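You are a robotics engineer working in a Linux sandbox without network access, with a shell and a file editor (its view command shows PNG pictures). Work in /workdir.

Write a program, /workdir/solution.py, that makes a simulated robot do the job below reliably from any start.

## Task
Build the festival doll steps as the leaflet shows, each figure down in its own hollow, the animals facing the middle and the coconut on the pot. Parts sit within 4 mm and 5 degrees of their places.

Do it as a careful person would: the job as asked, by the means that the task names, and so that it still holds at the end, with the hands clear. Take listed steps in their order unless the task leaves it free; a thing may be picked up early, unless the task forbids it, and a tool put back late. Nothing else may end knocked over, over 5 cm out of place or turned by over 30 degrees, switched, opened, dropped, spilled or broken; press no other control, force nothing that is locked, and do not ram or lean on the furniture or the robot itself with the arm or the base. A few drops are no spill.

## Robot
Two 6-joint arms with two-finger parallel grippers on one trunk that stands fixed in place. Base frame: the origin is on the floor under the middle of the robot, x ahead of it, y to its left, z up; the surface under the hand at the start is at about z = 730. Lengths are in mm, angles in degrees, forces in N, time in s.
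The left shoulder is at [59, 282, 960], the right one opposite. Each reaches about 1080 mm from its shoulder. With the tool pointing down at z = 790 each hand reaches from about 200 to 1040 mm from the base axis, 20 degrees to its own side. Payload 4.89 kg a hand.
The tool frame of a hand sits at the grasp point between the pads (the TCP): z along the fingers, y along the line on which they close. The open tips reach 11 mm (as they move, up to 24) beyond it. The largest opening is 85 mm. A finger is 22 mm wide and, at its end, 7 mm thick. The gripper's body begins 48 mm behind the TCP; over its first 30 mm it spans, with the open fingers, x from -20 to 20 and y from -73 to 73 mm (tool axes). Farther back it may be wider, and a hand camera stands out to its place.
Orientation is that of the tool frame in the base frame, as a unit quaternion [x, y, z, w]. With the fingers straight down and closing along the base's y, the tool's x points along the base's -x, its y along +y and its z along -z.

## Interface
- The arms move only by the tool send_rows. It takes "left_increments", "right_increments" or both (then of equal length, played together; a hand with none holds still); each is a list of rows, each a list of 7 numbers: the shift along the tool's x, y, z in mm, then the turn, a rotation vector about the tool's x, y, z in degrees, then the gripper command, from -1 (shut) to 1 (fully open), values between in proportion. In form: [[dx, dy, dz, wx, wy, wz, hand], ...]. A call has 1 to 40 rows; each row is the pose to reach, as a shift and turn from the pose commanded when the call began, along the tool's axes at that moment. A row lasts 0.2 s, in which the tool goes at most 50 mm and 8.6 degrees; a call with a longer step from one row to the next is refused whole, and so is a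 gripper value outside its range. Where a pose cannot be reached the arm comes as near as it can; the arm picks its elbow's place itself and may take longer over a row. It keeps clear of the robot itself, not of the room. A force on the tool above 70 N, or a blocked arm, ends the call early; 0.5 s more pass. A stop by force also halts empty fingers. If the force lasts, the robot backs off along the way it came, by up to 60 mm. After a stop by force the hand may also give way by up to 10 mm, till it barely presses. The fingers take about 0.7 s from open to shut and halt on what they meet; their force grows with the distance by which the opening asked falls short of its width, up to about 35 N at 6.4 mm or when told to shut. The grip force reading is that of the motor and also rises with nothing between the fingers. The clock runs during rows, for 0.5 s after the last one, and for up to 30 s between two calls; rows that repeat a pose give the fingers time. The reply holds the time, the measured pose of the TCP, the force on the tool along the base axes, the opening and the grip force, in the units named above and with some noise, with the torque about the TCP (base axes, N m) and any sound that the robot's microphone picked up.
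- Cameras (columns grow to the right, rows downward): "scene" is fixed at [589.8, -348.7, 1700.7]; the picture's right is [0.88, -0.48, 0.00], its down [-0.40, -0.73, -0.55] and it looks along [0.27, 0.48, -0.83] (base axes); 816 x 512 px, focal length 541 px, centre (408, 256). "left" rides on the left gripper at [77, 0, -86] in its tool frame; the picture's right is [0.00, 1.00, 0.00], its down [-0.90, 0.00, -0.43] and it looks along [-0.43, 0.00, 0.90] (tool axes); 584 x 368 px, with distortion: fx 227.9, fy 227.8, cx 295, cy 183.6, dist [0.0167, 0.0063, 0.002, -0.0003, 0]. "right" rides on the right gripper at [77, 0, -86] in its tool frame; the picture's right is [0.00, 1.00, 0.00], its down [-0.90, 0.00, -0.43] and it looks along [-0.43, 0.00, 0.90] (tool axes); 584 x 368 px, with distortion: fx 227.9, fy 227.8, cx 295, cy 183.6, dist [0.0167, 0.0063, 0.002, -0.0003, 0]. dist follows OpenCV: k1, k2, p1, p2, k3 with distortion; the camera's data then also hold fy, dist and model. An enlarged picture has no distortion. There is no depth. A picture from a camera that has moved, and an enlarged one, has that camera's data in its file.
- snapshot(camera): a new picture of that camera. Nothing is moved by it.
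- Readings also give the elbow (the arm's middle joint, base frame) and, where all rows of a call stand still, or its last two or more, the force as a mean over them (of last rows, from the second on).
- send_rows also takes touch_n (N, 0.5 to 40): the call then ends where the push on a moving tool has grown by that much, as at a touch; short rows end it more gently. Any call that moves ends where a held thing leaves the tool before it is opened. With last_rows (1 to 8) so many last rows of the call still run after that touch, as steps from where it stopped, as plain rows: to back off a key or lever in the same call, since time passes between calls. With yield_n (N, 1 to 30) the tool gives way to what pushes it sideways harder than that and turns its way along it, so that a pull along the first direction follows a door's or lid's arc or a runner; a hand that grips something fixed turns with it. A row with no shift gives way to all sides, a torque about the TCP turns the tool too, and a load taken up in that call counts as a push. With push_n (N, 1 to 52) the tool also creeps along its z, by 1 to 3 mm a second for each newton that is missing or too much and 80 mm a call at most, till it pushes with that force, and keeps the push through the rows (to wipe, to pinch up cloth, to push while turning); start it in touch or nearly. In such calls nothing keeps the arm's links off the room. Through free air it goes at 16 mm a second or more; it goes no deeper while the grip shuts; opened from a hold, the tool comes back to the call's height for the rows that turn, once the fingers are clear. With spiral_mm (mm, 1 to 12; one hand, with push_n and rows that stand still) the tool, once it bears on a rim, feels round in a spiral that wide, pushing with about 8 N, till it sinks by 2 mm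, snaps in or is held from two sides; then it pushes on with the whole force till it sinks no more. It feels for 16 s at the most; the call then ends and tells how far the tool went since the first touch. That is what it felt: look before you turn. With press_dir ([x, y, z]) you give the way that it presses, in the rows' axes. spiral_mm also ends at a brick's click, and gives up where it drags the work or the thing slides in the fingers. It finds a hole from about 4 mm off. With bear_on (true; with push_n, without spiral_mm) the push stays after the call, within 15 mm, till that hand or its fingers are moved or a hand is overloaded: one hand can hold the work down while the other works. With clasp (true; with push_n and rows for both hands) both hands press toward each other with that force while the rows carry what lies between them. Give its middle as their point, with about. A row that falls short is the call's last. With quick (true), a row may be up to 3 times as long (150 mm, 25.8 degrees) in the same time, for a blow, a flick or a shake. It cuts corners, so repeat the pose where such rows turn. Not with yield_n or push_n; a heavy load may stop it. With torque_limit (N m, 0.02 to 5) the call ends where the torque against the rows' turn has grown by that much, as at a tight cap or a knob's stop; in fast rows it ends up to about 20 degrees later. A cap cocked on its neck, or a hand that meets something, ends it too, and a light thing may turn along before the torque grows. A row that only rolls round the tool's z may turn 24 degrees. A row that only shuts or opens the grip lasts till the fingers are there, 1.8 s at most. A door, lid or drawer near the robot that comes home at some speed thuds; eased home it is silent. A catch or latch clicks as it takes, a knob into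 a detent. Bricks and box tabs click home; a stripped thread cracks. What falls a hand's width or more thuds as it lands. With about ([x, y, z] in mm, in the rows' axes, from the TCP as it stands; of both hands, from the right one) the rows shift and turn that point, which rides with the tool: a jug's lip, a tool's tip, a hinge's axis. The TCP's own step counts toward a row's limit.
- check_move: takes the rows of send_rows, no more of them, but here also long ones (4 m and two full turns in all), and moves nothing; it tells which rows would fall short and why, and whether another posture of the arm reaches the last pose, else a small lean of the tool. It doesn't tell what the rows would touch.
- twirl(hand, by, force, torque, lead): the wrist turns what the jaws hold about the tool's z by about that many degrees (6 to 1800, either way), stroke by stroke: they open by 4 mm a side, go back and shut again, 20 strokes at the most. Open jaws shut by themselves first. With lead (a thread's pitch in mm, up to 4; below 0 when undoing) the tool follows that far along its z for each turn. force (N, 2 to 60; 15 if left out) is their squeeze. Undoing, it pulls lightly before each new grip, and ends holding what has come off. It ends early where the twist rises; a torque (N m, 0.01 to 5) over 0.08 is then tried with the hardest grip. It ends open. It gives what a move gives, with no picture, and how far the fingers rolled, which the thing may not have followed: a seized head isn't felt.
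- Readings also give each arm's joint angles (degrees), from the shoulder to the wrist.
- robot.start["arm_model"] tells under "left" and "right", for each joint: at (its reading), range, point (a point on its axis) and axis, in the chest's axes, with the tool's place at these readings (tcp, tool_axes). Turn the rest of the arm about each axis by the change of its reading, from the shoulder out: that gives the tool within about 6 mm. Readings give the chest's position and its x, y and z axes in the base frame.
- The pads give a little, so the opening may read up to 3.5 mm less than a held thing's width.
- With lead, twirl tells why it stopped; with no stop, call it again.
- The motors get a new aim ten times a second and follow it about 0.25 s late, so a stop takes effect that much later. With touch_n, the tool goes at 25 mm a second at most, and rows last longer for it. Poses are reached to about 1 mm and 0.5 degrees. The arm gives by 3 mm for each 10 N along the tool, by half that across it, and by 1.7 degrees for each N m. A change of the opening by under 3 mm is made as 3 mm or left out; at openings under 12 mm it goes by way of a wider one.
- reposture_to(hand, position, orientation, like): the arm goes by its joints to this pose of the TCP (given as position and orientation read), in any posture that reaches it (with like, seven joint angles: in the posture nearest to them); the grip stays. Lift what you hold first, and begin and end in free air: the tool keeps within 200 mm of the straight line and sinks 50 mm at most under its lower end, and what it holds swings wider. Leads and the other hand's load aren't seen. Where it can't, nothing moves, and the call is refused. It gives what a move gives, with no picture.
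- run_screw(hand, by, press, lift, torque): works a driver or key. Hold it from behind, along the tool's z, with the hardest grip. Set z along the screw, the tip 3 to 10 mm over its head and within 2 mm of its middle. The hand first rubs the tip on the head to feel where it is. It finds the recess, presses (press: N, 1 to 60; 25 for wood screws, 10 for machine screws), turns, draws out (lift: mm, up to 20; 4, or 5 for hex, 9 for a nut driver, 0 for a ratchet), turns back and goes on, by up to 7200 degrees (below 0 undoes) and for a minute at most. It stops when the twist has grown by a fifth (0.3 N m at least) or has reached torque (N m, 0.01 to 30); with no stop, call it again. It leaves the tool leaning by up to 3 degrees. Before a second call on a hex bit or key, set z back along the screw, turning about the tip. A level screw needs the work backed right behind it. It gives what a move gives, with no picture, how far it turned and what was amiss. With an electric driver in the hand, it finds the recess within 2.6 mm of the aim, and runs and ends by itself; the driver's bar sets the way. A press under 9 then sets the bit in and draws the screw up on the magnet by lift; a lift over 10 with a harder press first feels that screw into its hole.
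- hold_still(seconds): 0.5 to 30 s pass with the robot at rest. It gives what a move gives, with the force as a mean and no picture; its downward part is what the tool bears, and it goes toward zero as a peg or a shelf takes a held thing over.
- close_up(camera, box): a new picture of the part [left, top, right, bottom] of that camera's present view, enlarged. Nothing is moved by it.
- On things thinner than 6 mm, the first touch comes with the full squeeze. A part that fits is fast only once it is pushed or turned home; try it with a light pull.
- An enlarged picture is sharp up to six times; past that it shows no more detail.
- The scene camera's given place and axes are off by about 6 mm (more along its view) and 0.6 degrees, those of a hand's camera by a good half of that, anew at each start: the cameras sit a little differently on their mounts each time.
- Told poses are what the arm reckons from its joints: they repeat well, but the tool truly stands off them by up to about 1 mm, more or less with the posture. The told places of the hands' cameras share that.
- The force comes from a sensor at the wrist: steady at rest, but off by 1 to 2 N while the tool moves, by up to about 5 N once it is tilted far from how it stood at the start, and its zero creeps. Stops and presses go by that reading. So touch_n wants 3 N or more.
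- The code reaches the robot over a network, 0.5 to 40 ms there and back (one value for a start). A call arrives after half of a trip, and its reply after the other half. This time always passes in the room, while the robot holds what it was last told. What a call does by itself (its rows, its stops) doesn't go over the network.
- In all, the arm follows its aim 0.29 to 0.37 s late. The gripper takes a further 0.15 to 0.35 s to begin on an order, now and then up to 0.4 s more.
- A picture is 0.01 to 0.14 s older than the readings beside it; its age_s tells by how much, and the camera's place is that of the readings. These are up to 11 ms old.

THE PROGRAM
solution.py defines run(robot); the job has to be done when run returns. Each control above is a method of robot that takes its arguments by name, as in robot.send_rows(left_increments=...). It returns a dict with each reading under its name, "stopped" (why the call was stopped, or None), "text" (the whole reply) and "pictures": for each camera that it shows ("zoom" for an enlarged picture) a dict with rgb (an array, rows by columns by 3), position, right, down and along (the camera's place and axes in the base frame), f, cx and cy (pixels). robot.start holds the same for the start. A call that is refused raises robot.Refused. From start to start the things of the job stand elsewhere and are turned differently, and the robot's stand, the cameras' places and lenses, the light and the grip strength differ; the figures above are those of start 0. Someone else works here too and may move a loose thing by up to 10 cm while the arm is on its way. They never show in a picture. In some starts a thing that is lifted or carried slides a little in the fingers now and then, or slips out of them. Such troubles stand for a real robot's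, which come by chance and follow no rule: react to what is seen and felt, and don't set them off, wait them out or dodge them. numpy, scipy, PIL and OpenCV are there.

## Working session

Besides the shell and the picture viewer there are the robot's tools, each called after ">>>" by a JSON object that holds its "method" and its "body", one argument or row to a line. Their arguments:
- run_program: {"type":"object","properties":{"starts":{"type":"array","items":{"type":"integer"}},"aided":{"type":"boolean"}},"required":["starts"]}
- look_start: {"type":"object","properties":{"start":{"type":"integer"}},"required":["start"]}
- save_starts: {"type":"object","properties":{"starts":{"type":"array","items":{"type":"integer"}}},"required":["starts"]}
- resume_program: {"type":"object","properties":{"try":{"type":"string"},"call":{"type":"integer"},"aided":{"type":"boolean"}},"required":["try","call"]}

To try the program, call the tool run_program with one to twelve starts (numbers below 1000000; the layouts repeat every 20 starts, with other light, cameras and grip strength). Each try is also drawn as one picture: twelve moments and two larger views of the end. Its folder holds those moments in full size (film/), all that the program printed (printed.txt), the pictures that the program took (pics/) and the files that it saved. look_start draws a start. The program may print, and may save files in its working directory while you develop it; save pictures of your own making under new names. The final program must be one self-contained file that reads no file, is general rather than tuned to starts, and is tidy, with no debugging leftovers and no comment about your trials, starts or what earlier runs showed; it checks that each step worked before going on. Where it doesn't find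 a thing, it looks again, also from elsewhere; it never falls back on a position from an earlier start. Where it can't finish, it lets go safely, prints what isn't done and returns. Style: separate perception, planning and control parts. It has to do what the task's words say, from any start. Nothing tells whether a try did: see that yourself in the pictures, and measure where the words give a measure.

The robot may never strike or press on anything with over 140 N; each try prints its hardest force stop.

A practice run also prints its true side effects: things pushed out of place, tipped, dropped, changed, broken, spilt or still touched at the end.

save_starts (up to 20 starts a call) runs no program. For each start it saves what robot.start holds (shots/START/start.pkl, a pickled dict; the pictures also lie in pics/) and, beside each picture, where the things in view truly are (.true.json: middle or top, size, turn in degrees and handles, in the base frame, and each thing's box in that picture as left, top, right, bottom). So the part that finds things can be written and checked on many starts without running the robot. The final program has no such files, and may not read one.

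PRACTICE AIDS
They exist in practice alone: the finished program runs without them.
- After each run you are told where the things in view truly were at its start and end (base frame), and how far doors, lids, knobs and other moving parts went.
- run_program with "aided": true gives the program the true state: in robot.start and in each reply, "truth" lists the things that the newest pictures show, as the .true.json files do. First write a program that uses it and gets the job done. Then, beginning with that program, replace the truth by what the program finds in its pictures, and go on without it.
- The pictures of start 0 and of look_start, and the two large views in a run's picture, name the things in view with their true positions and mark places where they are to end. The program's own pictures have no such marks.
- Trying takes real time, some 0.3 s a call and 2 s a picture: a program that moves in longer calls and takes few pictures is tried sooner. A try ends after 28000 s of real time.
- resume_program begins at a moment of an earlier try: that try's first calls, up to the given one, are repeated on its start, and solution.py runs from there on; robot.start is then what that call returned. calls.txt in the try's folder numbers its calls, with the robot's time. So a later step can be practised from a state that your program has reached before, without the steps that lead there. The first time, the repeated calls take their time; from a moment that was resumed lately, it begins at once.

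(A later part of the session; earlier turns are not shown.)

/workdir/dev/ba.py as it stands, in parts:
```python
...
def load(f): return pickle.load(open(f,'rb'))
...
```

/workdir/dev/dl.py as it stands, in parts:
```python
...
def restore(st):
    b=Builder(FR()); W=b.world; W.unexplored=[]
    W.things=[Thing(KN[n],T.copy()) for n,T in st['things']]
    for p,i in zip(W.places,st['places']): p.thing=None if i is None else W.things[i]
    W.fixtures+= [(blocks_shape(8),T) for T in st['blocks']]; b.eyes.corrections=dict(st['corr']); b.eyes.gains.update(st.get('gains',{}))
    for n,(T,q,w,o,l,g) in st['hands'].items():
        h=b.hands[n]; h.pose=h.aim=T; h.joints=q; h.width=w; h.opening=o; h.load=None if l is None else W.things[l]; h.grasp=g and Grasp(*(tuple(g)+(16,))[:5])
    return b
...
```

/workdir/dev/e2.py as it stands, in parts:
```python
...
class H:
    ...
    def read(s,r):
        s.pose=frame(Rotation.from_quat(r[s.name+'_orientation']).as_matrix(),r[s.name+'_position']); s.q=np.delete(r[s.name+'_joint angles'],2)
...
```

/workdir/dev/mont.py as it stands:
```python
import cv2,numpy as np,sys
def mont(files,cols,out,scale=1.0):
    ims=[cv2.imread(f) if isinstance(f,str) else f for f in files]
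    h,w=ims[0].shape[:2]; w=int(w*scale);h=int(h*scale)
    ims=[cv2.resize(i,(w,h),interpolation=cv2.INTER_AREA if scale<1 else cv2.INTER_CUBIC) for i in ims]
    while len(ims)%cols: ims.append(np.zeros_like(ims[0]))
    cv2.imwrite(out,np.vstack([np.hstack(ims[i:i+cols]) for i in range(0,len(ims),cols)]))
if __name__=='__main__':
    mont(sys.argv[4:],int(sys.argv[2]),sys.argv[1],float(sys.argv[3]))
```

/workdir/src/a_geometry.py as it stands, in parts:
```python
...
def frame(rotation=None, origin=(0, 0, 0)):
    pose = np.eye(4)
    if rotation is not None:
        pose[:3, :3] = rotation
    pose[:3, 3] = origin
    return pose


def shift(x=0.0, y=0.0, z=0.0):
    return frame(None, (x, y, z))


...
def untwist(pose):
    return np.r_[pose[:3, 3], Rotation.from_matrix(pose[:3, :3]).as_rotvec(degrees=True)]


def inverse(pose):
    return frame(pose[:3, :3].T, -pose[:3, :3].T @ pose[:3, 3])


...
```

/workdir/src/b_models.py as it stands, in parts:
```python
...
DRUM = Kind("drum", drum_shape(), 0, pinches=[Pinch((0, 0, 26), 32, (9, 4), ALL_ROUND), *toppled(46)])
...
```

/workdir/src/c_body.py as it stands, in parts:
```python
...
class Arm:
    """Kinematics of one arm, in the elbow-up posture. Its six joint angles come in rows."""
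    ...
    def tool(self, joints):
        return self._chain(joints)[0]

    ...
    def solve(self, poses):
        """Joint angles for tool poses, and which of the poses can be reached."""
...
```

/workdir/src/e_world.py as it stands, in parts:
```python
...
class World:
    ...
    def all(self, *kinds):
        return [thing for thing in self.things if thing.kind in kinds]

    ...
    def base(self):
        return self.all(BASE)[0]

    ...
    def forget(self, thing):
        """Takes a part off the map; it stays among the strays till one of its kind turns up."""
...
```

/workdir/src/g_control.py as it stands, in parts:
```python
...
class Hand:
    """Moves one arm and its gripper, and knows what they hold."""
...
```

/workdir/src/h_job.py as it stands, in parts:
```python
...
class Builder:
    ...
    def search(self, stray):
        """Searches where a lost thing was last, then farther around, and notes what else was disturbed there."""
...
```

View /workdir/runs/026_start85/film.png

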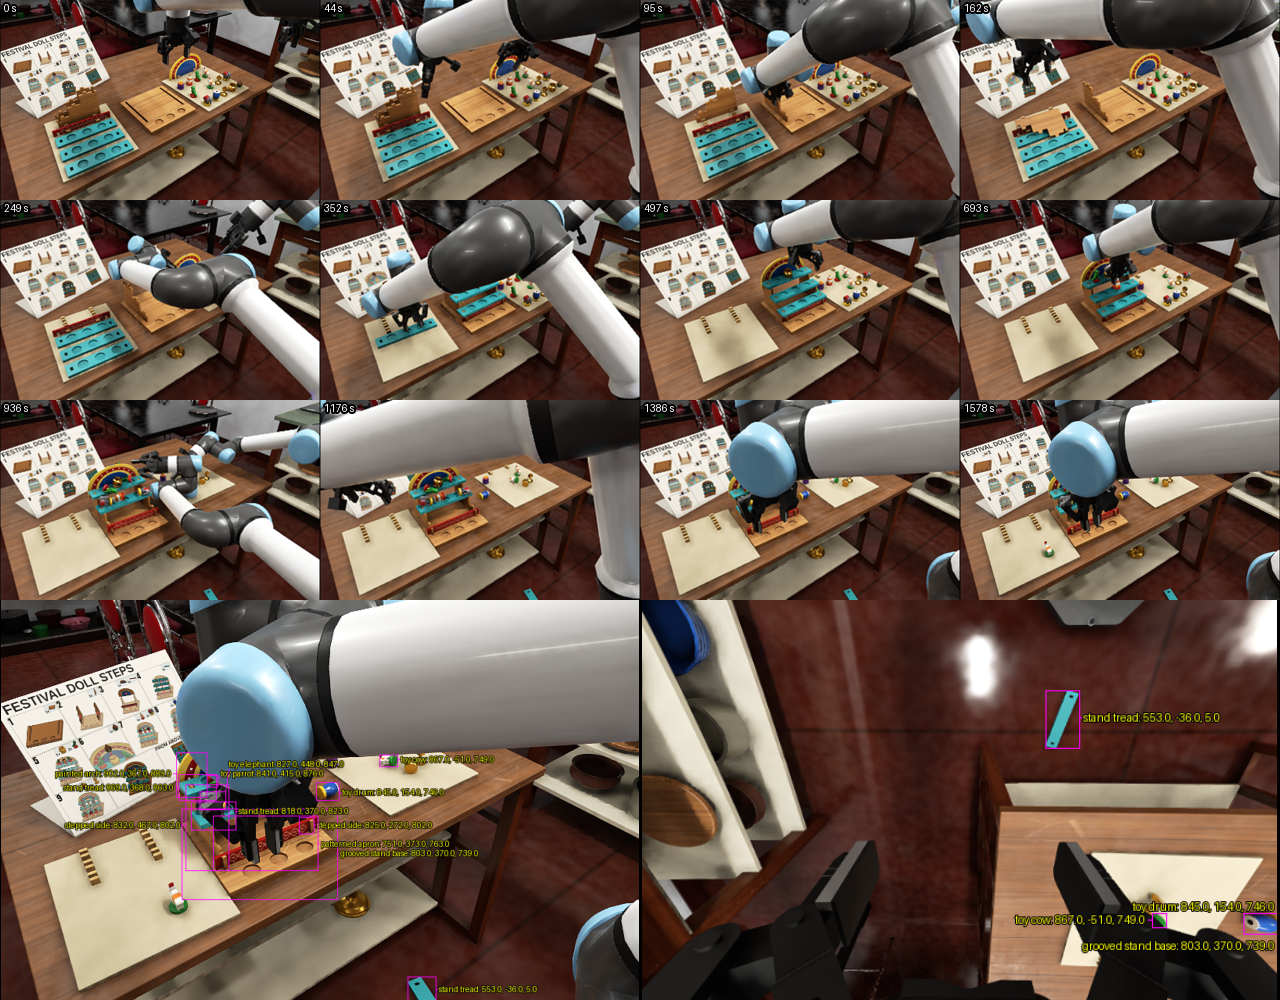

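```bash
cd /workdir; cat src/c_body.py; cat dev/dl.py; ls runs/026_start85/film; ls runs/026_start85/ov | grep state | tail -8
```

```text
# =============================================================================
# Model of the robot
# =============================================================================

FULL_OPENING = 85.2
CAMERA_ON_TOOL = frame(np.array([[0, 1, 0], [-0.9024, 0, -0.431], [-0.431, 0, 0.9024]]).T, (77, 0, -87))
TOOL_DOWN = turn(Y, 180)


def fingertip(width):
    """How far the finger tips reach beyond the TCP at this opening."""
    return np.sqrt(57.5 ** 2 - (37 - (85.4 - width) / 2) ** 2) - 33.3


@functools.cache
def gripper(width, with_camera=True):
    """The hand at this opening, in the tool frame."""
    y, tip = width / 2, fingertip(width)
    knuckle = np.interp(width, (0, 34, 85), (61, 66, 74))
    pad = box(-11, 11, y, y + 7, tip - 37.5, tip)
    backing = np.vstack([box(-11, 11, y + 6, y + 8, tip - 40, tip - 4), box(-11, 11, y + 6, y + 13, tip - 40, tip - 12)])
    follower = np.vstack([box(-14, 14, y + 2, y + 14, tip - 52, tip - 38), box(-14, 14, y + 20, y + 32, tip - 56, tip - 44)])
    links = np.vstack([box(-20, 20, y + 2, y + 32, tip - 56, tip - 50), box(-20, 20, 8, knuckle, -85, -60)])
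    finger = [pad, backing, follower, links]
    palm = np.vstack([box(-20, 20, -22, 22, -47, -45), lathe([(40, -88), (42, -175)], 12)])
    camera = [box(60, 99, -14, 14, -118, -76), box(0, 62, -14, 14, -125, -100), box(-56, -30, -22, 22, -125, -75)]
    return Solids(finger + [part * (1, -1, 1) for part in finger] + [palm] + (camera if with_camera else []))


@functools.cache
def gripper_points(width):
    solids = gripper(width)
    fine, coarse = solids.surface(8)[0], solids.surface(16)[0]
    rims = np.vstack([along(a, b, 6 if index < 8 else 18) for index, a, b, _, _ in solids.edges()])
    rims = rims[solids.gap(rims) > -0.1]
    return np.vstack([fine[fine[:, 2] > -30], coarse[coarse[:, 2] <= -30], rims, np.unique(solids.corners, axis=0)])


class Arm:
    """Kinematics of one arm, in the elbow-up posture. Its six joint angles come in rows."""

    UPPER, FORE, SIDEWAYS, WRIST, HAND = 425.0, 392.2, 134.0, 100.0, 242.0
    LOWEST = np.array([-100, -60, 9, -55, 18, -171])
    HIGHEST = np.array([100, 100, 145, 255, 162, 171])

    def __init__(self, name):
        self.name = name
        self.side = 1 if name == "left" else -1
        self.shoulder = np.array([60.0, 420.0 * self.side, 960.0])

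    def _chain(self, joints):
        swing, lift, elbow, pitch, bend, roll = np.radians(np.atleast_2d(joints)).T[..., None]
        out = X * np.cos(swing) - self.side * Y * np.sin(swing)
        inward = -self.side * np.cross(Z, out)

        def ray(angle):
            return out * np.sin(angle) + Z * np.cos(angle)

        at_elbow = self.shoulder + 7 * inward + self.UPPER * ray(lift)
        at_wrist = at_elbow + self.FORE * ray(lift + elbow)
        at_bend = at_wrist + (self.SIDEWAYS - 7) * inward
        link = ray(lift + elbow - pitch + np.pi / 2)
        centre = at_bend + self.WRIST * link
        z = -ray(lift + elbow - pitch) * np.sin(bend) + inward * np.cos(bend)
        x = -link * np.cos(roll) + self.side * np.cross(z, link) * np.sin(roll)
        tool = np.tile(np.eye(4), (len(z), 1, 1))
        tool[:, :3] = np.stack([x, np.cross(z, x), z, centre + self.HAND * z], axis=2)
        rods = [(self.shoulder + 138 * inward, at_elbow + 131 * inward, 60), (at_elbow, at_wrist, 45),
                (at_wrist - 15 * inward, at_bend, 45), (at_bend - 15 * link, centre, 45), (centre - 20 * z, centre + 60 * z, 45)]
        return tool, rods

    def tool(self, joints):
        return self._chain(joints)[0]

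    def balls(self, joints):
        """Centres (for each row of angles) and radii of balls that fill the links."""
        centres, radii = [], []
        for a, b, radius in self._chain(joints)[1]:
            for share in np.linspace(0, 1, int(np.linalg.norm(b[0] - a[0]) / 40) + 2):
                centres.append(a + share * (b - a))
                radii.append(radius + 3)
        return np.stack(centres, axis=1), np.array(radii, float)

    def solids(self, joints):
        knob = ball(0, 0, 0, 1.05)[::2]
        return Solids([np.vstack([a + radius * knob, b + radius * knob]) for a, b, radius in self._chain(joints)[1]])

    def solve(self, poses):
        """Joint angles for tool poses, and which of the poses can be reached."""
        poses = np.reshape(poses, (-1, 4, 4))
        x, z = poses[:, :3, 0], poses[:, :3, 2]
        centre = poses[:, :3, 3] - self.HAND * z - self.shoulder
        radius = np.maximum(np.hypot(centre[:, 0], centre[:, 1]), self.SIDEWAYS)
        yaw = np.arctan2(centre[:, 1], centre[:, 0]) + self.side * np.arcsin(self.SIDEWAYS / radius)
        out = np.c_[np.cos(yaw), np.sin(yaw), 0 * yaw]
        across = np.cross(Z, out)
        link = unit(np.cross(z, across))
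        ahead, up = dot(centre - self.WRIST * link, out), (centre - self.WRIST * link)[:, 2]
        elbow = np.arccos(np.clip((ahead ** 2 + up ** 2 - self.UPPER ** 2 - self.FORE ** 2) / (2 * self.UPPER * self.FORE), -1, 1))
        lift = np.arctan2(ahead, up) - np.arctan2(self.FORE * np.sin(elbow), self.UPPER + self.FORE * np.cos(elbow))
        pitch = lift + elbow + np.pi / 2 - np.arctan2(dot(link, out), link[:, 2])
        bend = np.arccos(np.clip(-self.side * dot(z, across), -1, 1))
        roll = self.side * np.arctan2(dot(np.cross(link, x), z), -dot(link, x))
        joints = np.degrees(np.c_[-self.side * yaw, lift, elbow, pitch, bend, roll])
        joints[:, 3] = wrap(joints[:, 3] - 100) + 100
        return joints, ((joints > self.LOWEST) & (joints < self.HIGHEST)).all(1)

    def strain(self, joints):
        """A cost that grows toward the end of the arm's reach and the limits of its wrist."""
        return (np.maximum(30 - joints[:, 2], 0) / 8) ** 2 + (np.maximum(np.abs(joints[:, 4] - 90) - 50, 0) / 12) ** 2 \
            + (np.maximum(np.abs(joints[:, 5]) - 150, 0) / 12) ** 2
import glob,pickle,time,sys,os
for f in sorted(glob.glob('src/*.py')):
    if f[4]<=os.environ.get('UPTO','z'): exec(compile(open(f).read(),f,'exec'))
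sys.path.insert(0,'dev'); from mont import mont
np.set_printoptions(suppress=True,linewidth=200,precision=2)
STARTS=[0,1,3,5,8,10,15,18]
def data(s): return pickle.load(open(sorted(glob.glob(f'runs/0[01][09]_start{s}/data.pkl'))[-1],'rb'))
def camof(k): return 'scene' if k.startswith('scene') else 'right' if k in('wideR','figs','figs0','figs1','figsB') or k.startswith('cr') else 'left'
def mkview(D,k,C=None):
    p=D[k]; c=camof(k); parts=[]
    for h,q in zip(('left','right'),p['q']):
        A=Arm(h); parts.append((gripper(85,h!=c),A.tool(q)[0]))
        if h!=c: parts.append((A.solids(q),np.eye(4)))
    return View(c,p,(C or {}).get(c,np.eye(4)),parts)
def draw(v,items,z=1,others=()):
    im=cv2.resize(np.clip(v.rgb[...,::-1]*(230/np.percentile(v.rgb.max(2),97)),0,255).astype('u1'),None,fx=z,fy=z,interpolation=cv2.INTER_CUBIC)
    for k,(s,T) in enumerate(items):
        i,_=s.seen_edges(carry(inverse(T),v.eye)); P=carry(T,s.edge_points[i]); P=P[v.shows(P,[x for j,x in enumerate(items) if j!=k]+list(others))]
        for u in (v.project(P)+.5)*z: im[int(u[1]),int(u[0])]=(255,0,255); im[int(u[1]),int(u[0])-1]=(255,255,255)
    return im
SH={}
def shp(n):
    if n not in SH: SH[n]=tray_shape(270) if n=='trayL' else tray_shape(300) if n=='trayR' else globals()[n+'_shape']()
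    return SH[n]
def layout(tr):
    g=lambda n:sorted([x for x in tr if n in x['name']],key=lambda x:x['centre'][0])
    P=lambda t,z,d=90:shift(*t['centre'][:2],z)@turn(Z,t['yaw']+d)
    L=[('base',P(g('base')[0],730))]+[('tread',P(t,738)) for t in g('tread')]+[('side',P(t,738,0)) for t in g('side')]+[('apron',P(g('apron')[0],738)),('arch',P(g('arch')[0],738))]
    t=g('tread'); a=np.array(t[2]['centre'])-t[0]['centre']; F=shift(*t[2]['centre'][:2],730)@turn(Z,t[2]['yaw']+90); L.append(('trayL',F@shift(-11.5,-2,0)))
    A=L[7][1]; L.append(('trayR',A@shift(-140.5,0,-8)))
    for x,row in((-265,'elephant drum lamp pot coconut'),(-180,'parrot - cow lamp elephant'),(-90.5,'basket tower parrot cow -')):
        for y,n in zip((120,60,0,-60,-120),row.split()):
            if n!='-': L.append((n,A@shift(x,y,0)@turn(Z,180 if n=='elephant' else 30 if n=='basket' else 0)))
    return L
KN={k.name:k for k in globals().values() if isinstance(k,Kind)} if False else {k.name:k for k in list(globals().values()) if type(k).__name__=='Kind'}
class FR:
    class Refused(Exception): pass
    def __init__(s): s.start=pickle.load(open('shots/0/start.pkl','rb'))
def restore(st):
    b=Builder(FR()); W=b.world; W.unexplored=[]
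    W.things=[Thing(KN[n],T.copy()) for n,T in st['things']]
    for p,i in zip(W.places,st['places']): p.thing=None if i is None else W.things[i]
    W.fixtures+= [(blocks_shape(8),T) for T in st['blocks']]; b.eyes.corrections=dict(st['corr']); b.eyes.gains.update(st.get('gains',{}))
    for n,(T,q,w,o,l,g) in st['hands'].items():
        h=b.hands[n]; h.pose=h.aim=T; h.joints=q; h.width=w; h.opening=o; h.load=None if l is None else W.things[l]; h.grasp=g and Grasp(*(tuple(g)+(16,))[:5])
    return b
def rv(run,n,corr=None,gains=None):
    d=pickle.load(open(f'{run}/ov/{n:03d}.pkl','rb')); st=d['state']; c=d['camera']; T=d['told']
    parts=[(gripper(round(h[2])+1,k!=c),h[0]) for k,h in st['hands'].items()]+[(Arm(k).solids(h[1]),np.eye(4)) for k,h in st['hands'].items() if k!=c]
    v=View(c,dict(rgb=d['rgb'],right=T[:3,0],down=T[:3,1],along=T[:3,2],position=T[:3,3],f=d['f'],cx=d['c'][0]+.5,cy=d['c'][1]+.5),(corr or st['corr'])[c],(gains or st.get('gains') or {}).get(c,np.ones(3)),parts); v.state=st
    return v
def looks(run): return [(int(l.split()[3]),l.split()[4]) for l in open(run+'/log.txt') if ' look ' in l]
def endstate(run): return pickle.load(open(run+'/ov/state_end.pkl','rb'))
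00_0s.png
01_44s.png
02_95s.png
03_162s.png
04_249s.png
05_352s.png
06_497s.png
07_693s.png
08_936s.png
09_1176s.png
10_1386s.png
11_1578s.png
state_0316.pkl
state_0331.pkl
state_0344.pkl
state_0383.pkl
state_0395.pkl
state_0536.pkl
state_0607.pkl
state_end.pkl
```

```bash
cd /workdir; cat > dev/t80.py <<'EOF'
exec(open('dev/dl.py').read())
run='runs/026_start85'
d=pickle.load(open(run+'/ov/171.pkl','rb'))['state']
d2=pickle.load(open(run+'/ov/172.pkl','rb'))['state']
for n,h in d['hands'].items(): print(n,h[0][:3,3],h[1])
for n,h in d2['hands'].items(): print(n,h[0][:3,3],h[1],h[0][:3,:3])
b=restore(d); print(b.world.base.pose)
EOF
python3 dev/t80.py; head -c 1500 runs/026_start85/calls.txt; cat src/e_world.py | sed -n 1,140p
```

```text
left [682.2 -23.3 823.5] [ 25.5  46.4  72.1 118.5  90.3  36. ]
right [ 480.6 -440.5 1030.3] [-21.4 -10.7 116.4 105.7  89.9 -21.3]
left [962.5 230.9 872.1] [  17.7   99.5    2.   169.3  160.1 -128.5] [[-0.34  0.73  0.58]
 [ 0.39 -0.46  0.8 ]
 [ 0.86  0.5  -0.13]]
right [ 785.5 -233.4 1033.1] [ -0.6  31.3  68.  103.3  75.7 -73.8] [[-0.27 -0.96  0.07]
 [-0.93  0.28  0.25]
 [-0.26 -0.   -0.97]]
[[  1.    -0.02  -0.   793.53]
 [  0.02   1.    -0.   229.13]
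 [  0.     0.     1.   731.12]
 [  0.     0.     0.     1.  ]]
1 1.9 s send_rows
2 1.9 s close_up
3 2.3 s close_up
4 7.0 s send_rows
5 7.0 s close_up
6 10.9 s send_rows
7 10.9 s close_up
8 14.0 s send_rows
9 14.0 s close_up
10 18.1 s send_rows
11 18.2 s close_up
12 23.4 s send_rows
13 24.9 s send_rows
14 24.9 s close_up
15 27.1 s send_rows
16 27.1 s close_up
17 30.0 s send_rows
18 30.0 s close_up
19 37.1 s send_rows
20 37.1 s close_up
21 41.0 s send_rows
22 41.1 s close_up
23 44.2 s send_rows
24 44.2 s close_up
25 48.3 s send_rows
26 48.4 s close_up
27 53.4 s send_rows
28 53.5 s close_up
29 55.6 s send_rows
30 55.6 s close_up
31 55.7 s close_up
32 55.7 s close_up
33 55.8 s close_up
34 58.7 s send_rows
35 58.7 s close_up
36 58.8 s close_up
37 58.8 s close_up
38 58.9 s close_up
39 76.0 s send_rows
40 76.0 s close_up
41 76.2 s close_up
42 79.6 s send_rows
43 81.1 s send_rows
44 82.3 s send_rows
45 87.3 s send_rows
46 90.0 s send_rows
47 90.0 s close_up
48 90.1 s close_up
49 94.6 s send_rows
50 96.3 s send_rows
51 98.2 s send_rows
52 98.2 s close_up
53 98.2 s close_up
54 103.8 s send_rows
55 103.9 s close_up
56 104.1 s close_up
57 107.2 s send_rows
58 108.7 s send_rows
59 110.0 s send_rows
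60 112.3 s send_rows
61 113.7 s hold_still
62 117.6 s send_rows
63 121.7 s send_rows
64 121.7 s close_up
65 124.6 s send_rows
66 124.7 s close_up
67 134.4 s send_rows
68 134.4 s close_up
69 137.6 s send_rows
70 137.6 s close_up
71 142.5 s send_rows
72 142.5 s close_up
73 147.7 s send_rows
74 151.1 s send_rows
75 151.2 s close_up
76 162.5 s send_rows
77 164

# =============================================================================
# Perception: keeping track of the things
# =============================================================================

GOOD_MATCH = 0.27
FALLEN_SPREAD = (4, 4, 3, 8, 8, 8)


def resting_spread(kind):
    """How far a thing that stands upright may be off along and about the base's axes."""
    return 3, 3, 1.2, 0.3, 0.3, 8 if kind.is_figure else 2


def held_spread(kind):
    """How far a held thing may be off along and about the axes of the pads."""
    rocking = 2.5 if kind.is_figure else 0.4
    return 2, 0.5, 3, rocking, 4, rocking


@dataclass(eq=False)
class Thing:
    kind: Kind
    pose: np.ndarray

    @property
    def part(self):
        return self.kind.shape, self.pose

    @property
    def middle(self):
        return carry(self.pose, self.kind.shape.middle)

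    def corners(self, margin=0.0):
        low, high = self.kind.shape.low - margin, self.kind.shape.high + margin
        return carry(self.pose, box(*np.c_[low, high].ravel()))


class World:
    """What is known of the things on the table."""

    def __init__(self):
        self.things, self.strays = [], []
        self.places = leaflet_places()
        self.fixtures = [(Solids([box(560, 1400, -700, 1000, TABLE_Z - 40, TABLE_Z)]), np.eye(4))]
        self.unexplored = [(Solids([box(600, 1400, -700, 1000, TABLE_Z, TABLE_Z + 140)]), np.eye(4))]

    def all(self, *kinds):
        return [thing for thing in self.things if thing.kind in kinds]

    @property
    def base(self):
        return self.all(BASE)[0]

    @property
    def stand(self):
        return [self.base] + [place.thing for place in self.places if place.thing]

    @property
    def open_places(self):
        """The filled places that nothing has been built over."""
        filled = [place for place in self.places if place.thing]
        return [place for place in filled if place.kind.is_figure or place.kind is filled[-1].kind]

    @contextlib.contextmanager
    def without(self, things):
        """Leaves some things off the map for a while."""
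        known, self.things = self.things, [thing for thing in self.things if thing not in things]
        try:
            yield
        finally:
            self.things = known

    def missing(self, kinds):
        return [kind for kind in kinds if len(self.all(kind)) < kind.count]

    def forget(self, thing):
        """Takes a part off the map; it stays among the strays till one of its kind turns up."""
        self.strays.append(thing)
        if thing is not self.base:
            self.things.remove(thing)
        for place in self.places:
            if place.thing is thing:
                place.thing = None

    def add(self, thing):
        self.things.append(thing)
        if strays := [stray for stray in self.strays if stray.kind is thing.kind]:
            self.strays.remove(min(strays, key=lambda stray: apart(stray.pose, thing.pose)[0]))
        for place in self.vacant(thing.kind):
            if self.fits(place, thing):
                place.thing = thing

    def vacant(self, kind):
        return [place for place in self.places if place.kind is kind and not place.thing and self.bearer(place)]

    def loose(self, *kinds):
        return [thing for thing in self.all(*kinds) if thing not in self.stand]

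    def parts(self, without=()):
        return [thing.part for thing in self.things if thing not in without]

    def obstacles(self, without=()):
        zones = [(Solids([lathe([(130, 0), (130, stray.kind.shape.high[2])], 8)]), shift(*stray.middle[:2], TRAY_Z)) for stray in self.strays]
        return self.parts(without) + self.fixtures + self.unexplored + zones

    def bearer(self, place):
        return place.bearer.thing if place.bearer else self.base

    def crowding(self, kind, pose, reach):
        """The loose parts within reach of such a thing at this pose, the nearest first."""
        points = carry(pose, kind.shape.face_points[::3])
        gaps = {thing: thing.kind.shape.gap(carry(inverse(thing.pose), points)).min() for thing in self.loose(*PARTS)}
        return sorted((thing for thing in gaps if gaps[thing] < reach), key=gaps.get)

    def seat(self, place):
        if place.bearer is None:
            return self.base.pose @ place.offset
        return (place.bearer.thing.pose if place.bearer.thing else self.seat(place.bearer)) @ place.offset

    def seats(self, place):
        return [self.seat(place) @ spin for spin in place.kind.spins]

    def nearest_seat(self, place, pose):
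        return min(self.seats(place), key=lambda seat: apart(seat, pose)[1])

    def move_stand(self, motion):
        for thing in self.stand:
            thing.pose = motion @ thing.pose

    def relief(self):
        """A function that gives the height of the known things under each of many points."""
        corner, cell, heights = np.array([300, -800]), 5, np.full((240, 380), TABLE_Z, np.float32)

        def cells(points):
            return tuple(np.moveaxis(np.clip((points[..., :2] - corner) / cell, 0, np.array(heights.shape) - 1).astype(int), -1, 0))

        for shape, pose in self.parts():
            points = carry(pose, np.vstack([shape.face_points, shape.edge_points]))
```

```bash
cd /workdir; python3 dev/mont.py view/a.png 2 1.0 runs/026_start85/film/07_693s.png runs/026_start85/film/08_936s.png; sed -n 1,246p src/a_geometry.py | grep -n "^def \|^class \|    def "
```

```text
25:def unit(v):
30:def dot(a, b):
34:def off_line(point, a, b):
41:def frame(rotation=None, origin=(0, 0, 0)):
49:def shift(x=0.0, y=0.0, z=0.0):
53:def turn(axis, degrees):
57:def twist(step):
62:def untwist(pose):
66:def inverse(pose):
70:def carry(pose, points):
74:def apart(a, b):
80:def between(a, b, share):
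84:def lean(pose):
88:def wrap(degrees):
92:def box(x0, x1, y0, y1, z0, z1):
96:def prism(outline, width, middle=0.0):
101:def circle(x, y, radius, corners=24):
106:def lathe(profile, corners=24):
111:def level(outline, z):
115:def rectangle(x, y, dx, dy):
119:def along(a, b, spacing):
124:def grid(middle, first, second, step):
130:def spiral(count):
136:class Solids:
139:    def __init__(self, pieces):
151:    def heights(self, points):
154:    def gaps(self, points):
158:    def gap(self, points):
161:    def hides(self, points, eye, skin=0.2):
174:    def edges(self):
184:    def surface(self, spacing):
200:class Shape(Solids):
203:    def __init__(self, pieces, lines=(), paint=None, spacing=1.5, tolerance=0.25):
214:    def _sample_edges(self, colours, lines, spacing):
235:    def seen_edges(self, eye):
244:def loop(points):
```

View /workdir/view/a.png

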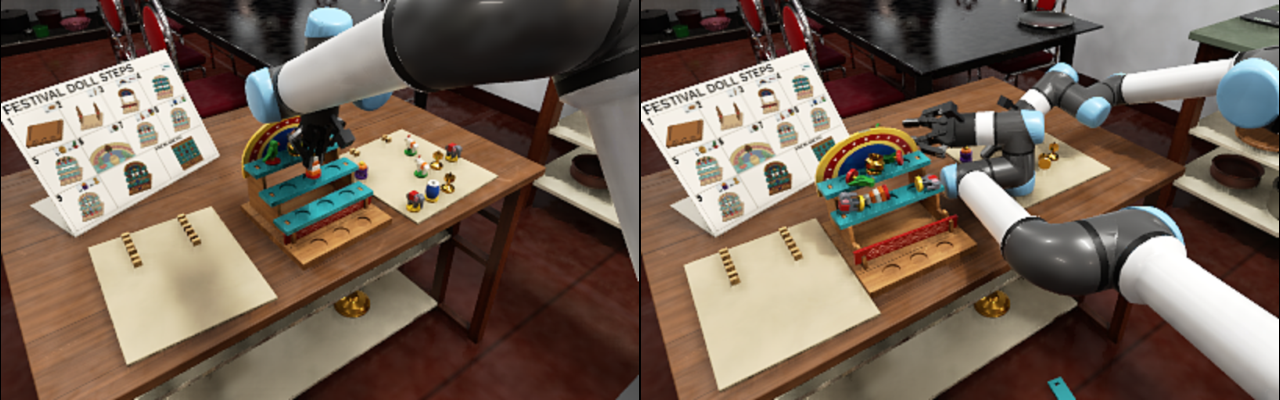

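```bash
cd /workdir; cat > solution.py <<'EOF'
import pickle
def run(robot):
    s = {k: v for k, v in robot.start.items() if k != 'pictures'}
    pickle.dump(s, open('at.pkl', 'wb'))
    for k in s:
        if k.startswith('left'): print(k, s[k])
EOF
```

```text
(no output)
```

>>> {"method": "resume_program", "body": {
  "try": "026_start85",
  "call": 407
}}

```text
start 85: the program ran to its end; ended at 837 s after 0 calls; force stops 0; side effects: none; picture: runs/027_start85/film.png
truly, at the start (base frame, mm): grooved stand base middle [794.0, 228.0, 739.0], turned -88.0 degrees; stepped side middle [909.0, 540.0, 805.0], turned -94.0 degrees; stepped side middle [947.0, 537.0, 805.0], turned -94.0 degrees; patterned apron middle [870.0, 543.0, 752.0], turned -94.0 degrees; painted arch middle [950.0, -71.0, 795.0], turned -87.0 degrees; stand tread middle [672.0, 557.0, 743.0], turned -94.0 degrees; stand tread middle [746.0, 552.0, 743.0], turned -94.0 degrees; stand tread middle [820.0, 546.0, 743.0], turned -94.0 degrees; toy parrot middle [858.0, -76.0, 764.0], turned 3.0 degrees; toy pot middle [688.0, -144.0, 756.0], turned -87.0 degrees; toy parrot middle [762.0, 40.0, 764.0], turned 3.0 degrees; toy elephant middle [774.0, -200.0, 761.0], turned -177.0 degrees; toy tower middle [857.0, -16.0, 767.0], turned -87.0 degrees; toy elephant middle [677.0, 35.0, 761.0], turned -177.0 degrees; toy cow middle [772.0, -80.0, 765.0], turned 3.0 degrees; toy drum middle [682.0, -25.0, 761.0], turned -87.0 degrees
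truly, at the end (base frame, mm): grooved stand base middle [794.0, 228.0, 739.0], turned -89.0 degrees; stepped side middle [816.0, 327.0, 802.0], turned 1.0 degrees; stepped side middle [821.0, 131.0, 802.0], turned 1.0 degrees; patterned apron middle [741.0, 227.0, 763.0], turned -89.0 degrees; painted arch middle [892.0, 230.0, 889.0], turned -89.0 degrees; stand tread middle [755.0, 227.0, 783.0], turned -88.0 degrees; stand tread middle [807.0, 229.0, 823.0], turned -88.0 degrees; stand tread middle [859.0, 230.0, 863.0], turned -89.0 degrees; toy parrot middle [858.0, 292.0, 889.0], turned -88.0 degrees; toy pot middle [859.0, 229.0, 881.0], turned -48.0 degrees; toy parrot middle [860.0, 168.0, 889.0], turned 94.0 degrees; toy elephant middle [805.0, 286.0, 846.0], turned -87.0 degrees; toy tower middle [807.0, 229.0, 852.0], turned -88.0 degrees; toy elephant middle [808.0, 170.0, 846.0], turned 91.0 degrees; toy cow middle [772.0, -80.0, 765.0], turned 3.0 degrees; toy drum middle [888.0, 84.0, 752.0], turned 128.0 degrees
left_position [858.7, 47.0, 805.0]
left_orientation [0.782, 0.329, 0.414, -0.329]
left_contact_force [-0.3, -0.3, 3.0]
left_torque [-0.31, 0.21, -0.07]
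left_width 45.2
left_grip_force 0.2
left_joint angles [30.4, 77.7, 0.0, 32.2, 106.4, 153.8, -101.9]
left_elbow [414.1, 204.0, 1050.8]
left joints allow a turn about the tool's z of [0.0, -140.0]
```

```bash
cd /workdir; cp dev/final_025.py solution.py; ls runs | tail -3
```

```text
026_start85
026_start88
027_start85
```

```bash
cd /workdir; cat > dev/t80.py <<'EOF'
exec(open('dev/dl.py').read())
run='runs/026_start85'
d=pickle.load(open(run+'/ov/171.pkl','rb'))['state']
at=pickle.load(open('runs/027_start85/at.pkl','rb'))
print(at['text'])
b=restore(d); W=b.world
for h in b.hands.values(): h.read(at); h.aim=h.pose
L=b.hands['left']; L.opening=45.6
drum=W.all(DRUM)[0]; drum.pose=shift(884,91,780)@shift(*-DRUM.shape.middle); W.forget(drum)
print('joints',L.joints,'solve',L.arm.solve(L.pose))
class Stop(Exception): pass
def send(s,poses,rest=2,**g):
    q,ok=s.arm.solve(poses)
    print(s.name)
    for p,j,o in zip(poses,q,ok): print(p[:3,3].round(),j.round(1),o)
    raise Stop
Hand.send=send
tr=Hand.travel
def travel(s,c): print('corners',np.array(c)); tr(s,c)
Hand.travel=travel
try: b.search(drum)
except Stop: pass
EOF
python3 dev/t80.py
```

```text
time: 837.2
left_position: [858.7, 47.0, 805.0]
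left_orientation: [0.782, 0.329, 0.414, -0.329]
left_contact_force: [-0.3, -0.3, 3.0]
left_torque: [-0.31, 0.21, -0.07]
left_width: 45.2
left_grip_force: 0.2
left_joint angles: [30.4, 77.7, 0.0, 32.2, 106.4, 153.8, -101.9]
left_elbow: [414.1, 204.0, 1050.8]
right_position: [480.8, -440.2, 1030.3]
right_orientation: [0.001, 1.0, 0.001, 0.002]
right_contact_force: [-0.2, 0.5, 1.2]
right_torque: [-0.08, -0.01, 0.01]
right_width: 48.3
right_grip_force: 0.0
right_joint angles: [-21.4, -10.7, 0.0, 116.3, 105.8, 89.9, -21.4]
right_elbow: [-11.2, -385.1, 1378.0]
left joints allow a turn about the tool's z of: [0.0, -140.0]
chest position: [-0.3, 0.2, 960.2]
chest axes: [[1.0, 0.0, 0.0], [0.0, 1.0, 0.0], [0.0, 0.0, 1.0]]
joints [  30.4   77.7   32.2  106.4  153.8 -101.9] solve (array([[  30.45,   77.72,   32.05,  106.23,  153.82, -101.72]]), array([ True]))
corners [[  30.45   77.72   32.05  106.23  153.82 -101.72]
 [  30.45   67.72   32.05   96.23  153.82 -101.72]
 [  10.87   35.51   79.44  135.6    86.12  -10.19]
 [  10.87   38.02   81.68  140.35   86.12  -10.19]]
left
[859.  47. 822.] [  30.4   76.5   32.1  105.   153.8 -101.7] True
[860.  46. 855.] [  30.4   74.1   32.1  102.6  153.8 -101.7] True
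[859.  47. 892.] [  30.4   71.4   32.1   99.9  153.8 -101.7] True
[856.  48. 925.] [  30.4   68.9   32.1   97.4  153.8 -101.7] True
[855.  49. 942.] [  30.4   67.7   32.1   96.2  153.8 -101.7] True
[855.  54. 940.] [ 30.   67.   33.2  97.2 152.2 -99.6] True
[854.  63. 935.] [ 29.1  65.5  35.4  99.  149.1 -95.3] True
[853.  71. 931.] [ 28.1  63.8  37.8 101.  145.6 -90.6] True
[852.  79. 927.] [ 27.   62.1  40.3 103.1 142.1 -85.8] True
[851.  87. 923.] [ 26.   60.4  42.7 105.1 138.5 -81.1] True
[849.  93. 920.] [ 25.   58.8  45.2 107.2 135.  -76.3] True
[847.  99. 918.] [ 24.   57.1  47.7 109.2 131.5 -71.5] True
[845. 104. 916.] [ 23.   55.4  50.2 111.3 127.9 -66.7] True
[842. 108. 915.] [ 21.9  53.7  52.7 113.4 124.4 -61.9] True
[840. 111. 914.] [ 20.9  52.   55.2 115.4 120.8 -57.1] True
[837. 115. 915.] [ 19.9  50.3  57.7 117.5 117.2 -52.2] True
[834. 117. 916.] [ 18.8  48.6  60.2 119.6 113.6 -47.3] True
[830. 119. 918.] [ 17.8  46.9  62.7 121.7 110.  -42.4] True
[826. 121. 920.] [ 16.7  45.1  65.3 123.9 106.3 -37.5] True
[822. 122. 924.] [ 15.6  43.4  67.9 126.  102.6 -32.5] True
[818. 123. 928.] [ 14.6  41.6  70.5 128.2  98.9 -27.4] True
[813. 124. 934.] [ 13.5  39.8  73.1 130.4  95.1 -22.4] True
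[807. 125. 940.] [ 12.4  38.   75.8 132.6  91.3 -17.2] True
[802. 125. 946.] [ 11.4  36.3  78.2 134.6  87.9 -12.5] True
[799. 125. 950.] [ 10.9  35.5  79.4 135.6  86.1 -10.2] True
[799. 125. 940.] [ 10.9  36.1  80.  136.8  86.1 -10.2] True
[799. 125. 920.] [ 10.9  37.4  81.1 139.2  86.1 -10.2] True
[799. 125. 910.] [ 10.9  38.   81.7 140.3  86.1 -10.2] True
```

```bash
cd /workdir; cat src/a_geometry.py src/c_body.py > solution.py; cat >> solution.py <<'EOF'

def run(robot):
    s = robot.start; A = Arm('left')
    rd = lambda r: frame(Rotation.from_quat(r["left_orientation"]).as_matrix(), r["left_position"])
    P = rd(s); q = A.solve(P)[0][0]
    poses = A.tool(q + np.outer((1.2, 3.6, 6.3, 8.8, 10), (0, -1, 0, -1, 0, 0)))
    rows = [[*map(float, untwist(inverse(P) @ p)), 1.0] for p in poses]
    print(robot.check_move(left_increments=rows)['text'])
    for dz in (10, 20, 40, 60, 80, 100):
        print(dz, robot.check_move(left_increments=[[*map(float, untwist(inverse(P) @ shift(0, 0, dz) @ P)), 0.07]])['text'])
    aim = P
    for k in range(12):
        T = shift(0, 0, 10) @ aim
        r = robot.send_rows(left_increments=[[*map(float, untwist(inverse(aim) @ T)), 0.07]] * 2)
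        aim = T
        print(k, r['time'], r['left_position'], r['left_joint angles'], r['left_contact_force'], r['stopped'], [l for l in r['text'].split('\n') if 'allow' in l or 'short' in l])
        if r['stopped']: print(r['text']); break
EOF
head -24 src/a_geometry.py
```

```text
"""Builds the festival doll steps with a two-armed robot.

The file has five parts: geometry, the models of the things, perception,
planning and control, followed by the job itself. Lengths are in mm, angles in
degrees, poses are 4 x 4 matrices in the robot's base frame.
"""
import collections
import contextlib
import functools
import itertools
from dataclasses import dataclass, field, replace

import cv2
import numpy as np
from scipy.spatial import ConvexHull
from scipy.spatial.transform import Rotation

# =============================================================================
# Geometry
# =============================================================================

X, Y, Z = np.eye(3)
```

>>> {"method": "resume_program", "body": {
  "try": "026_start85",
  "call": 407
}}

```text
start 85: the program ran to its end; ended at 850 s after 19 calls; force stops 0; side effects: none; picture: runs/028_start85/film.png
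truly, at the start (base frame, mm): grooved stand base middle [794.0, 228.0, 739.0], turned -88.0 degrees; stepped side middle [909.0, 540.0, 805.0], turned -94.0 degrees; stepped side middle [947.0, 537.0, 805.0], turned -94.0 degrees; patterned apron middle [870.0, 543.0, 752.0], turned -94.0 degrees; painted arch middle [950.0, -71.0, 795.0], turned -87.0 degrees; stand tread middle [672.0, 557.0, 743.0], turned -94.0 degrees; stand tread middle [746.0, 552.0, 743.0], turned -94.0 degrees; stand tread middle [820.0, 546.0, 743.0], turned -94.0 degrees; toy parrot middle [858.0, -76.0, 764.0], turned 3.0 degrees; toy pot middle [688.0, -144.0, 756.0], turned -87.0 degrees; toy parrot middle [762.0, 40.0, 764.0], turned 3.0 degrees; toy elephant middle [774.0, -200.0, 761.0], turned -177.0 degrees; toy tower middle [857.0, -16.0, 767.0], turned -87.0 degrees; toy elephant middle [677.0, 35.0, 761.0], turned -177.0 degrees; toy cow middle [772.0, -80.0, 765.0], turned 3.0 degrees; toy drum middle [682.0, -25.0, 761.0], turned -87.0 degrees
truly, at the end (base frame, mm): grooved stand base middle [794.0, 228.0, 739.0], turned -89.0 degrees; stepped side middle [816.0, 327.0, 802.0], turned 1.0 degrees; stepped side middle [821.0, 131.0, 802.0], turned 1.0 degrees; patterned apron middle [741.0, 227.0, 763.0], turned -89.0 degrees; painted arch middle [892.0, 230.0, 889.0], turned -89.0 degrees; stand tread middle [755.0, 227.0, 783.0], turned -88.0 degrees; stand tread middle [807.0, 229.0, 823.0], turned -88.0 degrees; stand tread middle [859.0, 230.0, 863.0], turned -89.0 degrees; toy parrot middle [858.0, 292.0, 889.0], turned -88.0 degrees; toy pot middle [859.0, 229.0, 881.0], turned -48.0 degrees; toy parrot middle [860.0, 168.0, 889.0], turned 94.0 degrees;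 toy elephant middle [805.0, 286.0, 846.0], turned -87.0 degrees; toy tower middle [807.0, 229.0, 852.0], turned -88.0 degrees; toy elephant middle [808.0, 170.0, 846.0], turned 91.0 degrees; toy cow middle [772.0, -80.0, 765.0], turned 3.0 degrees; toy drum middle [888.0, 84.0, 752.0], turned 128.0 degrees
every row is in reach
10 every row is in reach
20 every row is in reach
40 every row is in reach
60 every row is in reach
80 every row is in reach
100 every row is in reach
0 838.5 [858.5, 47.2, 814.7] [30.4, 76.9, 0.0, 32.4, 105.9, 153.8, -101.9] [-1.0, 0.3, 3.7] None ["left joints allow a turn about the tool's z of: [0.0, -140.0]"]
1 839.6 [858.9, 47.1, 824.7] [30.4, 76.1, 0.0, 32.5, 105.2, 153.8, -101.9] [-0.6, 0.0, 3.2] None ["left joints allow a turn about the tool's z of: [0.0, -140.0]"]
2 840.6 [859.1, 47.5, 834.6] [30.4, 75.3, 0.0, 32.6, 104.6, 153.8, -101.9] [-0.7, 0.2, 3.5] None ["left joints allow a turn about the tool's z of: [0.0, -140.0]"]
3 841.7 [859.2, 47.5, 844.2] [30.4, 74.6, 0.0, 32.7, 103.9, 153.8, -101.9] [-0.6, 0.5, 3.4] None ["left joints allow a turn about the tool's z of: [0.0, -140.0]"]
4 842.8 [858.9, 47.5, 854.3] [30.4, 73.8, 0.0, 32.7, 103.2, 153.8, -101.9] [-0.4, 0.1, 2.6] None ["left joints allow a turn about the tool's z of: [0.0, -140.0]"]
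5 843.8 [859.0, 47.5, 864.2] [30.4, 73.1, 0.0, 32.6, 102.4, 153.8, -101.9] [-0.4, -0.4, 3.1] None ["left joints allow a turn about the tool's z of: [0.0, -140.0]"]
6 844.9 [858.9, 47.3, 873.8] [30.4, 72.5, 0.0, 32.5, 101.6, 153.8, -101.9] [-0.2, 0.0, 3.1] None ["left joints allow a turn about the tool's z of: [0.0, -140.0]"]
7 846.0 [858.9, 47.5, 883.9] [30.4, 71.8, 0.0, 32.3, 100.8, 153.8, -101.9] [-1.0, -0.3, 3.2] None ["left joints allow a turn about the tool's z of: [0.0, -140.0]"]
8 847.0 [858.9, 47.6, 894.6] [30.4, 71.2, 0.0, 32.1, 100.0, 153.8, -101.9] [-0.6, 0.6, 3.3] None ["left joints allow a turn about the tool's z of: [0.0, -140.0]"]
9 848.1 [858.7, 47.6, 904.3] [30.4, 70.6, 0.0, 31.8, 99.0, 153.8, -101.9] [-0.1, 0.2, 2.6] None ["left joints allow a turn about the tool's z of: [0.0, -140.0]"]
10 849.2 [858.8, 47.4, 914.6] [30.4, 70.1, 0.0, 31.3, 98.1, 153.8, -101.9] [-1.0, 0.5, 2.8] None ["left joints allow a turn about the tool's z of: [0.0, -140.0]"]
11 850.2 [858.6, 47.6, 923.8] [30.4, 69.6, 0.0, 30.9, 97.2, 153.8, -101.9] [0.1, -0.1, 2.9] None ["left joints allow a turn about the tool's z of: [0.0, -140.0]"]
```

```bash
cd /workdir; cp solution.py dev/r028.py; cp dev/final_025.py solution.py; cat runs/028*/printed.txt
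```

```text
every row is in reach
10 every row is in reach
20 every row is in reach
40 every row is in reach
60 every row is in reach
80 every row is in reach
100 every row is in reach
0 838.5 [858.5, 47.2, 814.7] [30.4, 76.9, 0.0, 32.4, 105.9, 153.8, -101.9] [-1.0, 0.3, 3.7] None ["left joints allow a turn about the tool's z of: [0.0, -140.0]"]
1 839.6 [858.9, 47.1, 824.7] [30.4, 76.1, 0.0, 32.5, 105.2, 153.8, -101.9] [-0.6, 0.0, 3.2] None ["left joints allow a turn about the tool's z of: [0.0, -140.0]"]
2 840.6 [859.1, 47.5, 834.6] [30.4, 75.3, 0.0, 32.6, 104.6, 153.8, -101.9] [-0.7, 0.2, 3.5] None ["left joints allow a turn about the tool's z of: [0.0, -140.0]"]
3 841.7 [859.2, 47.5, 844.2] [30.4, 74.6, 0.0, 32.7, 103.9, 153.8, -101.9] [-0.6, 0.5, 3.4] None ["left joints allow a turn about the tool's z of: [0.0, -140.0]"]
4 842.8 [858.9, 47.5, 854.3] [30.4, 73.8, 0.0, 32.7, 103.2, 153.8, -101.9] [-0.4, 0.1, 2.6] None ["left joints allow a turn about the tool's z of: [0.0, -140.0]"]
5 843.8 [859.0, 47.5, 864.2] [30.4, 73.1, 0.0, 32.6, 102.4, 153.8, -101.9] [-0.4, -0.4, 3.1] None ["left joints allow a turn about the tool's z of: [0.0, -140.0]"]
6 844.9 [858.9, 47.3, 873.8] [30.4, 72.5, 0.0, 32.5, 101.6, 153.8, -101.9] [-0.2, 0.0, 3.1] None ["left joints allow a turn about the tool's z of: [0.0, -140.0]"]
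7 846.0 [858.9, 47.5, 883.9] [30.4, 71.8, 0.0, 32.3, 100.8, 153.8, -101.9] [-1.0, -0.3, 3.2] None ["left joints allow a turn about the tool's z of: [0.0, -140.0]"]
8 847.0 [858.9, 47.6, 894.6] [30.4, 71.2, 0.0, 32.1, 100.0, 153.8, -101.9] [-0.6, 0.6, 3.3] None ["left joints allow a turn about the tool's z of: [0.0, -140.0]"]
9 848.1 [858.7, 47.6, 904.3] [30.4, 70.6, 0.0, 31.8, 99.0, 153.8, -101.9] [-0.1, 0.2, 2.6] None ["left joints allow a turn about the tool's z of: [0.0, -140.0]"]
10 849.2 [858.8, 47.4, 914.6] [30.4, 70.1, 0.0, 31.3, 98.1, 153.8, -101.9] [-1.0, 0.5, 2.8] None ["left joints allow a turn about the tool's z of: [0.0, -140.0]"]
11 850.2 [858.6, 47.6, 923.8] [30.4, 69.6, 0.0, 30.9, 97.2, 153.8, -101.9] [0.1, -0.1, 2.9] None ["left joints allow a turn about the tool's z of: [0.0, -140.0]"]
```

```bash
cd /workdir; cat src/a_geometry.py src/c_body.py > solution.py; cat >> solution.py <<'EOF'

def run(robot):
    s = robot.start; A = Arm('left')
    rd = lambda r: frame(Rotation.from_quat(r["left_orientation"]).as_matrix(), r["left_position"])
    P = rd(s)
    corners = np.array([[  30.45,77.72,32.05,106.23,153.82,-101.72],[30.45,67.72,32.05,96.23,153.82,-101.72],[10.87,35.51,79.44,135.6,86.12,-10.19],[10.87,38.02,81.68,140.35,86.12,-10.19]])
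    poses = []
    for a, b in zip(corners, corners[1:]):
        fine = A.tool(np.linspace(a, b, 40))
        lengths = [max(distance / 45, angle / 7.7) for distance, angle in map(apart, fine, fine[1:])]
        done = np.r_[0, np.cumsum(lengths)]
        count = int(np.ceil(done[-1] + 1.4))
        speeds = np.minimum(1, 0.45 * (1 + np.minimum(np.arange(count), np.arange(count)[::-1])))
        shares = np.interp(np.cumsum(speeds) / speeds.sum() * done[-1], done, np.linspace(0, 1, 40))
        poses += list(A.tool(a + shares[:, None] * (b - a)))
    rows = [[*map(float, untwist(inverse(P) @ p)), 1.0] for p in poses + poses[-1:] * 2]
    print(robot.check_move(left_increments=rows)['text'])
    r = robot.send_rows(left_increments=rows)
    print(r['text'])
EOF
```

```text
(no output)
```

>>> {"method": "resume_program", "body": {
  "try": "026_start85",
  "call": 407
}}

```text
start 85: the program ran to its end; ended at 841 s after 2 calls; force stops 1, the hardest at 560 N; side effects: go elephant on the floor; go elephant does not stay where it was left; go tower does not stay where it was left; go pot does not stay where it was left; go tread does not stay where it was left; go coconut does not stay where it was left; picture: runs/029_start85/film.png
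truly, at the start (base frame, mm): grooved stand base middle [794.0, 228.0, 739.0], turned -88.0 degrees; stepped side middle [909.0, 540.0, 805.0], turned -94.0 degrees; stepped side middle [947.0, 537.0, 805.0], turned -94.0 degrees; patterned apron middle [870.0, 543.0, 752.0], turned -94.0 degrees; painted arch middle [950.0, -71.0, 795.0], turned -87.0 degrees; stand tread middle [672.0, 557.0, 743.0], turned -94.0 degrees; stand tread middle [746.0, 552.0, 743.0], turned -94.0 degrees; stand tread middle [820.0, 546.0, 743.0], turned -94.0 degrees; toy parrot middle [858.0, -76.0, 764.0], turned 3.0 degrees; toy pot middle [688.0, -144.0, 756.0], turned -87.0 degrees; toy parrot middle [762.0, 40.0, 764.0], turned 3.0 degrees; toy elephant middle [774.0, -200.0, 761.0], turned -177.0 degrees; toy tower middle [857.0, -16.0, 767.0], turned -87.0 degrees; toy elephant middle [677.0, 35.0, 761.0], turned -177.0 degrees; toy cow middle [772.0, -80.0, 765.0], turned 3.0 degrees; toy drum middle [682.0, -25.0, 761.0], turned -87.0 degrees
truly, at the end (base frame, mm): grooved stand base middle [816.0, 293.0, 739.0], turned -78.0 degrees; stepped side middle [820.0, 397.0, 802.0], turned 12.0 degrees; stepped side middle [860.0, 205.0, 802.0], turned 12.0 degrees; patterned apron middle [765.0, 283.0, 763.0], turned -78.0 degrees; painted arch middle [912.0, 318.0, 889.0], turned -78.0 degrees; stand tread middle [779.0, 288.0, 784.0], turned -78.0 degrees; stand tread middle [829.0, 300.0, 824.0], turned -78.0 degrees; stand tread middle [879.0, 313.0, 864.0], turned -78.0 degrees; toy parrot middle [849.0, 392.0, 879.0], turned 29.0 degrees; toy pot middle [874.0, 356.0, 887.0], turned -92.0 degrees; toy parrot middle [892.0, 247.0, 878.0], turned -104.0 degrees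; toy elephant middle [756.0, 347.0, 801.0], turned -115.0 degrees; toy tower middle [821.0, 286.0, 838.0], turned 62.0 degrees; toy elephant middle [784.0, 216.0, 806.0], turned 144.0 degrees; toy cow middle [823.0, -3.0, 748.0], turned -84.0 degrees; toy drum middle [958.0, 182.0, 746.0], turned 101.0 degrees
every row is in reach
time: 839.3
left_position: [908.9, 103.3, 770.5]
left_orientation: [0.675, 0.437, 0.524, -0.28]
left_contact_force: [68.6, 34.2, -152.0]
left_torque: [3.87, -12.09, -1.75]
left_width: 42.5
left_grip_force: 0.1
left_joint angles: [26.3, 91.8, 0.0, 16.7, 116.2, 162.4, -93.6]
left_elbow: [438.0, 224.9, 946.9]
right_position: [474.1, -443.3, 1032.5]
right_orientation: [0.001, 1.0, 0.002, 0.004]
right_contact_force: [0.3, -3.3, -1.2]
right_torque: [0.34, 0.05, 0.02]
right_width: 48.3
right_grip_force: 0.0
right_joint angles: [-21.4, -10.6, 0.0, 116.3, 105.7, 90.0, -21.3]
right_elbow: [-9.9, -385.0, 1378.0]
left joints allow a turn about the tool's z of: [80.0, -120.0]
the left forearm leant on something, up to 149 N
chest position: [-7.0, -2.2, 960.0]
chest axes: [[1.0, 0.0002, 0.0081], [-0.0002, 1.0, 0.0025], [-0.0081, -0.0025, 1.0]]
hardest press of base, trunk or arm so far: 126 N
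stops so far: 1, the hardest at 560 N
stopped in row 4 (left hand): the force on the tool passed its limit at 560 N (the readings are from after the stop); the commanded pose is now the measured one
```

```bash
cd /workdir; cp solution.py dev/r029.py; cp dev/final_025.py solution.py
```

```text
(no output)
```

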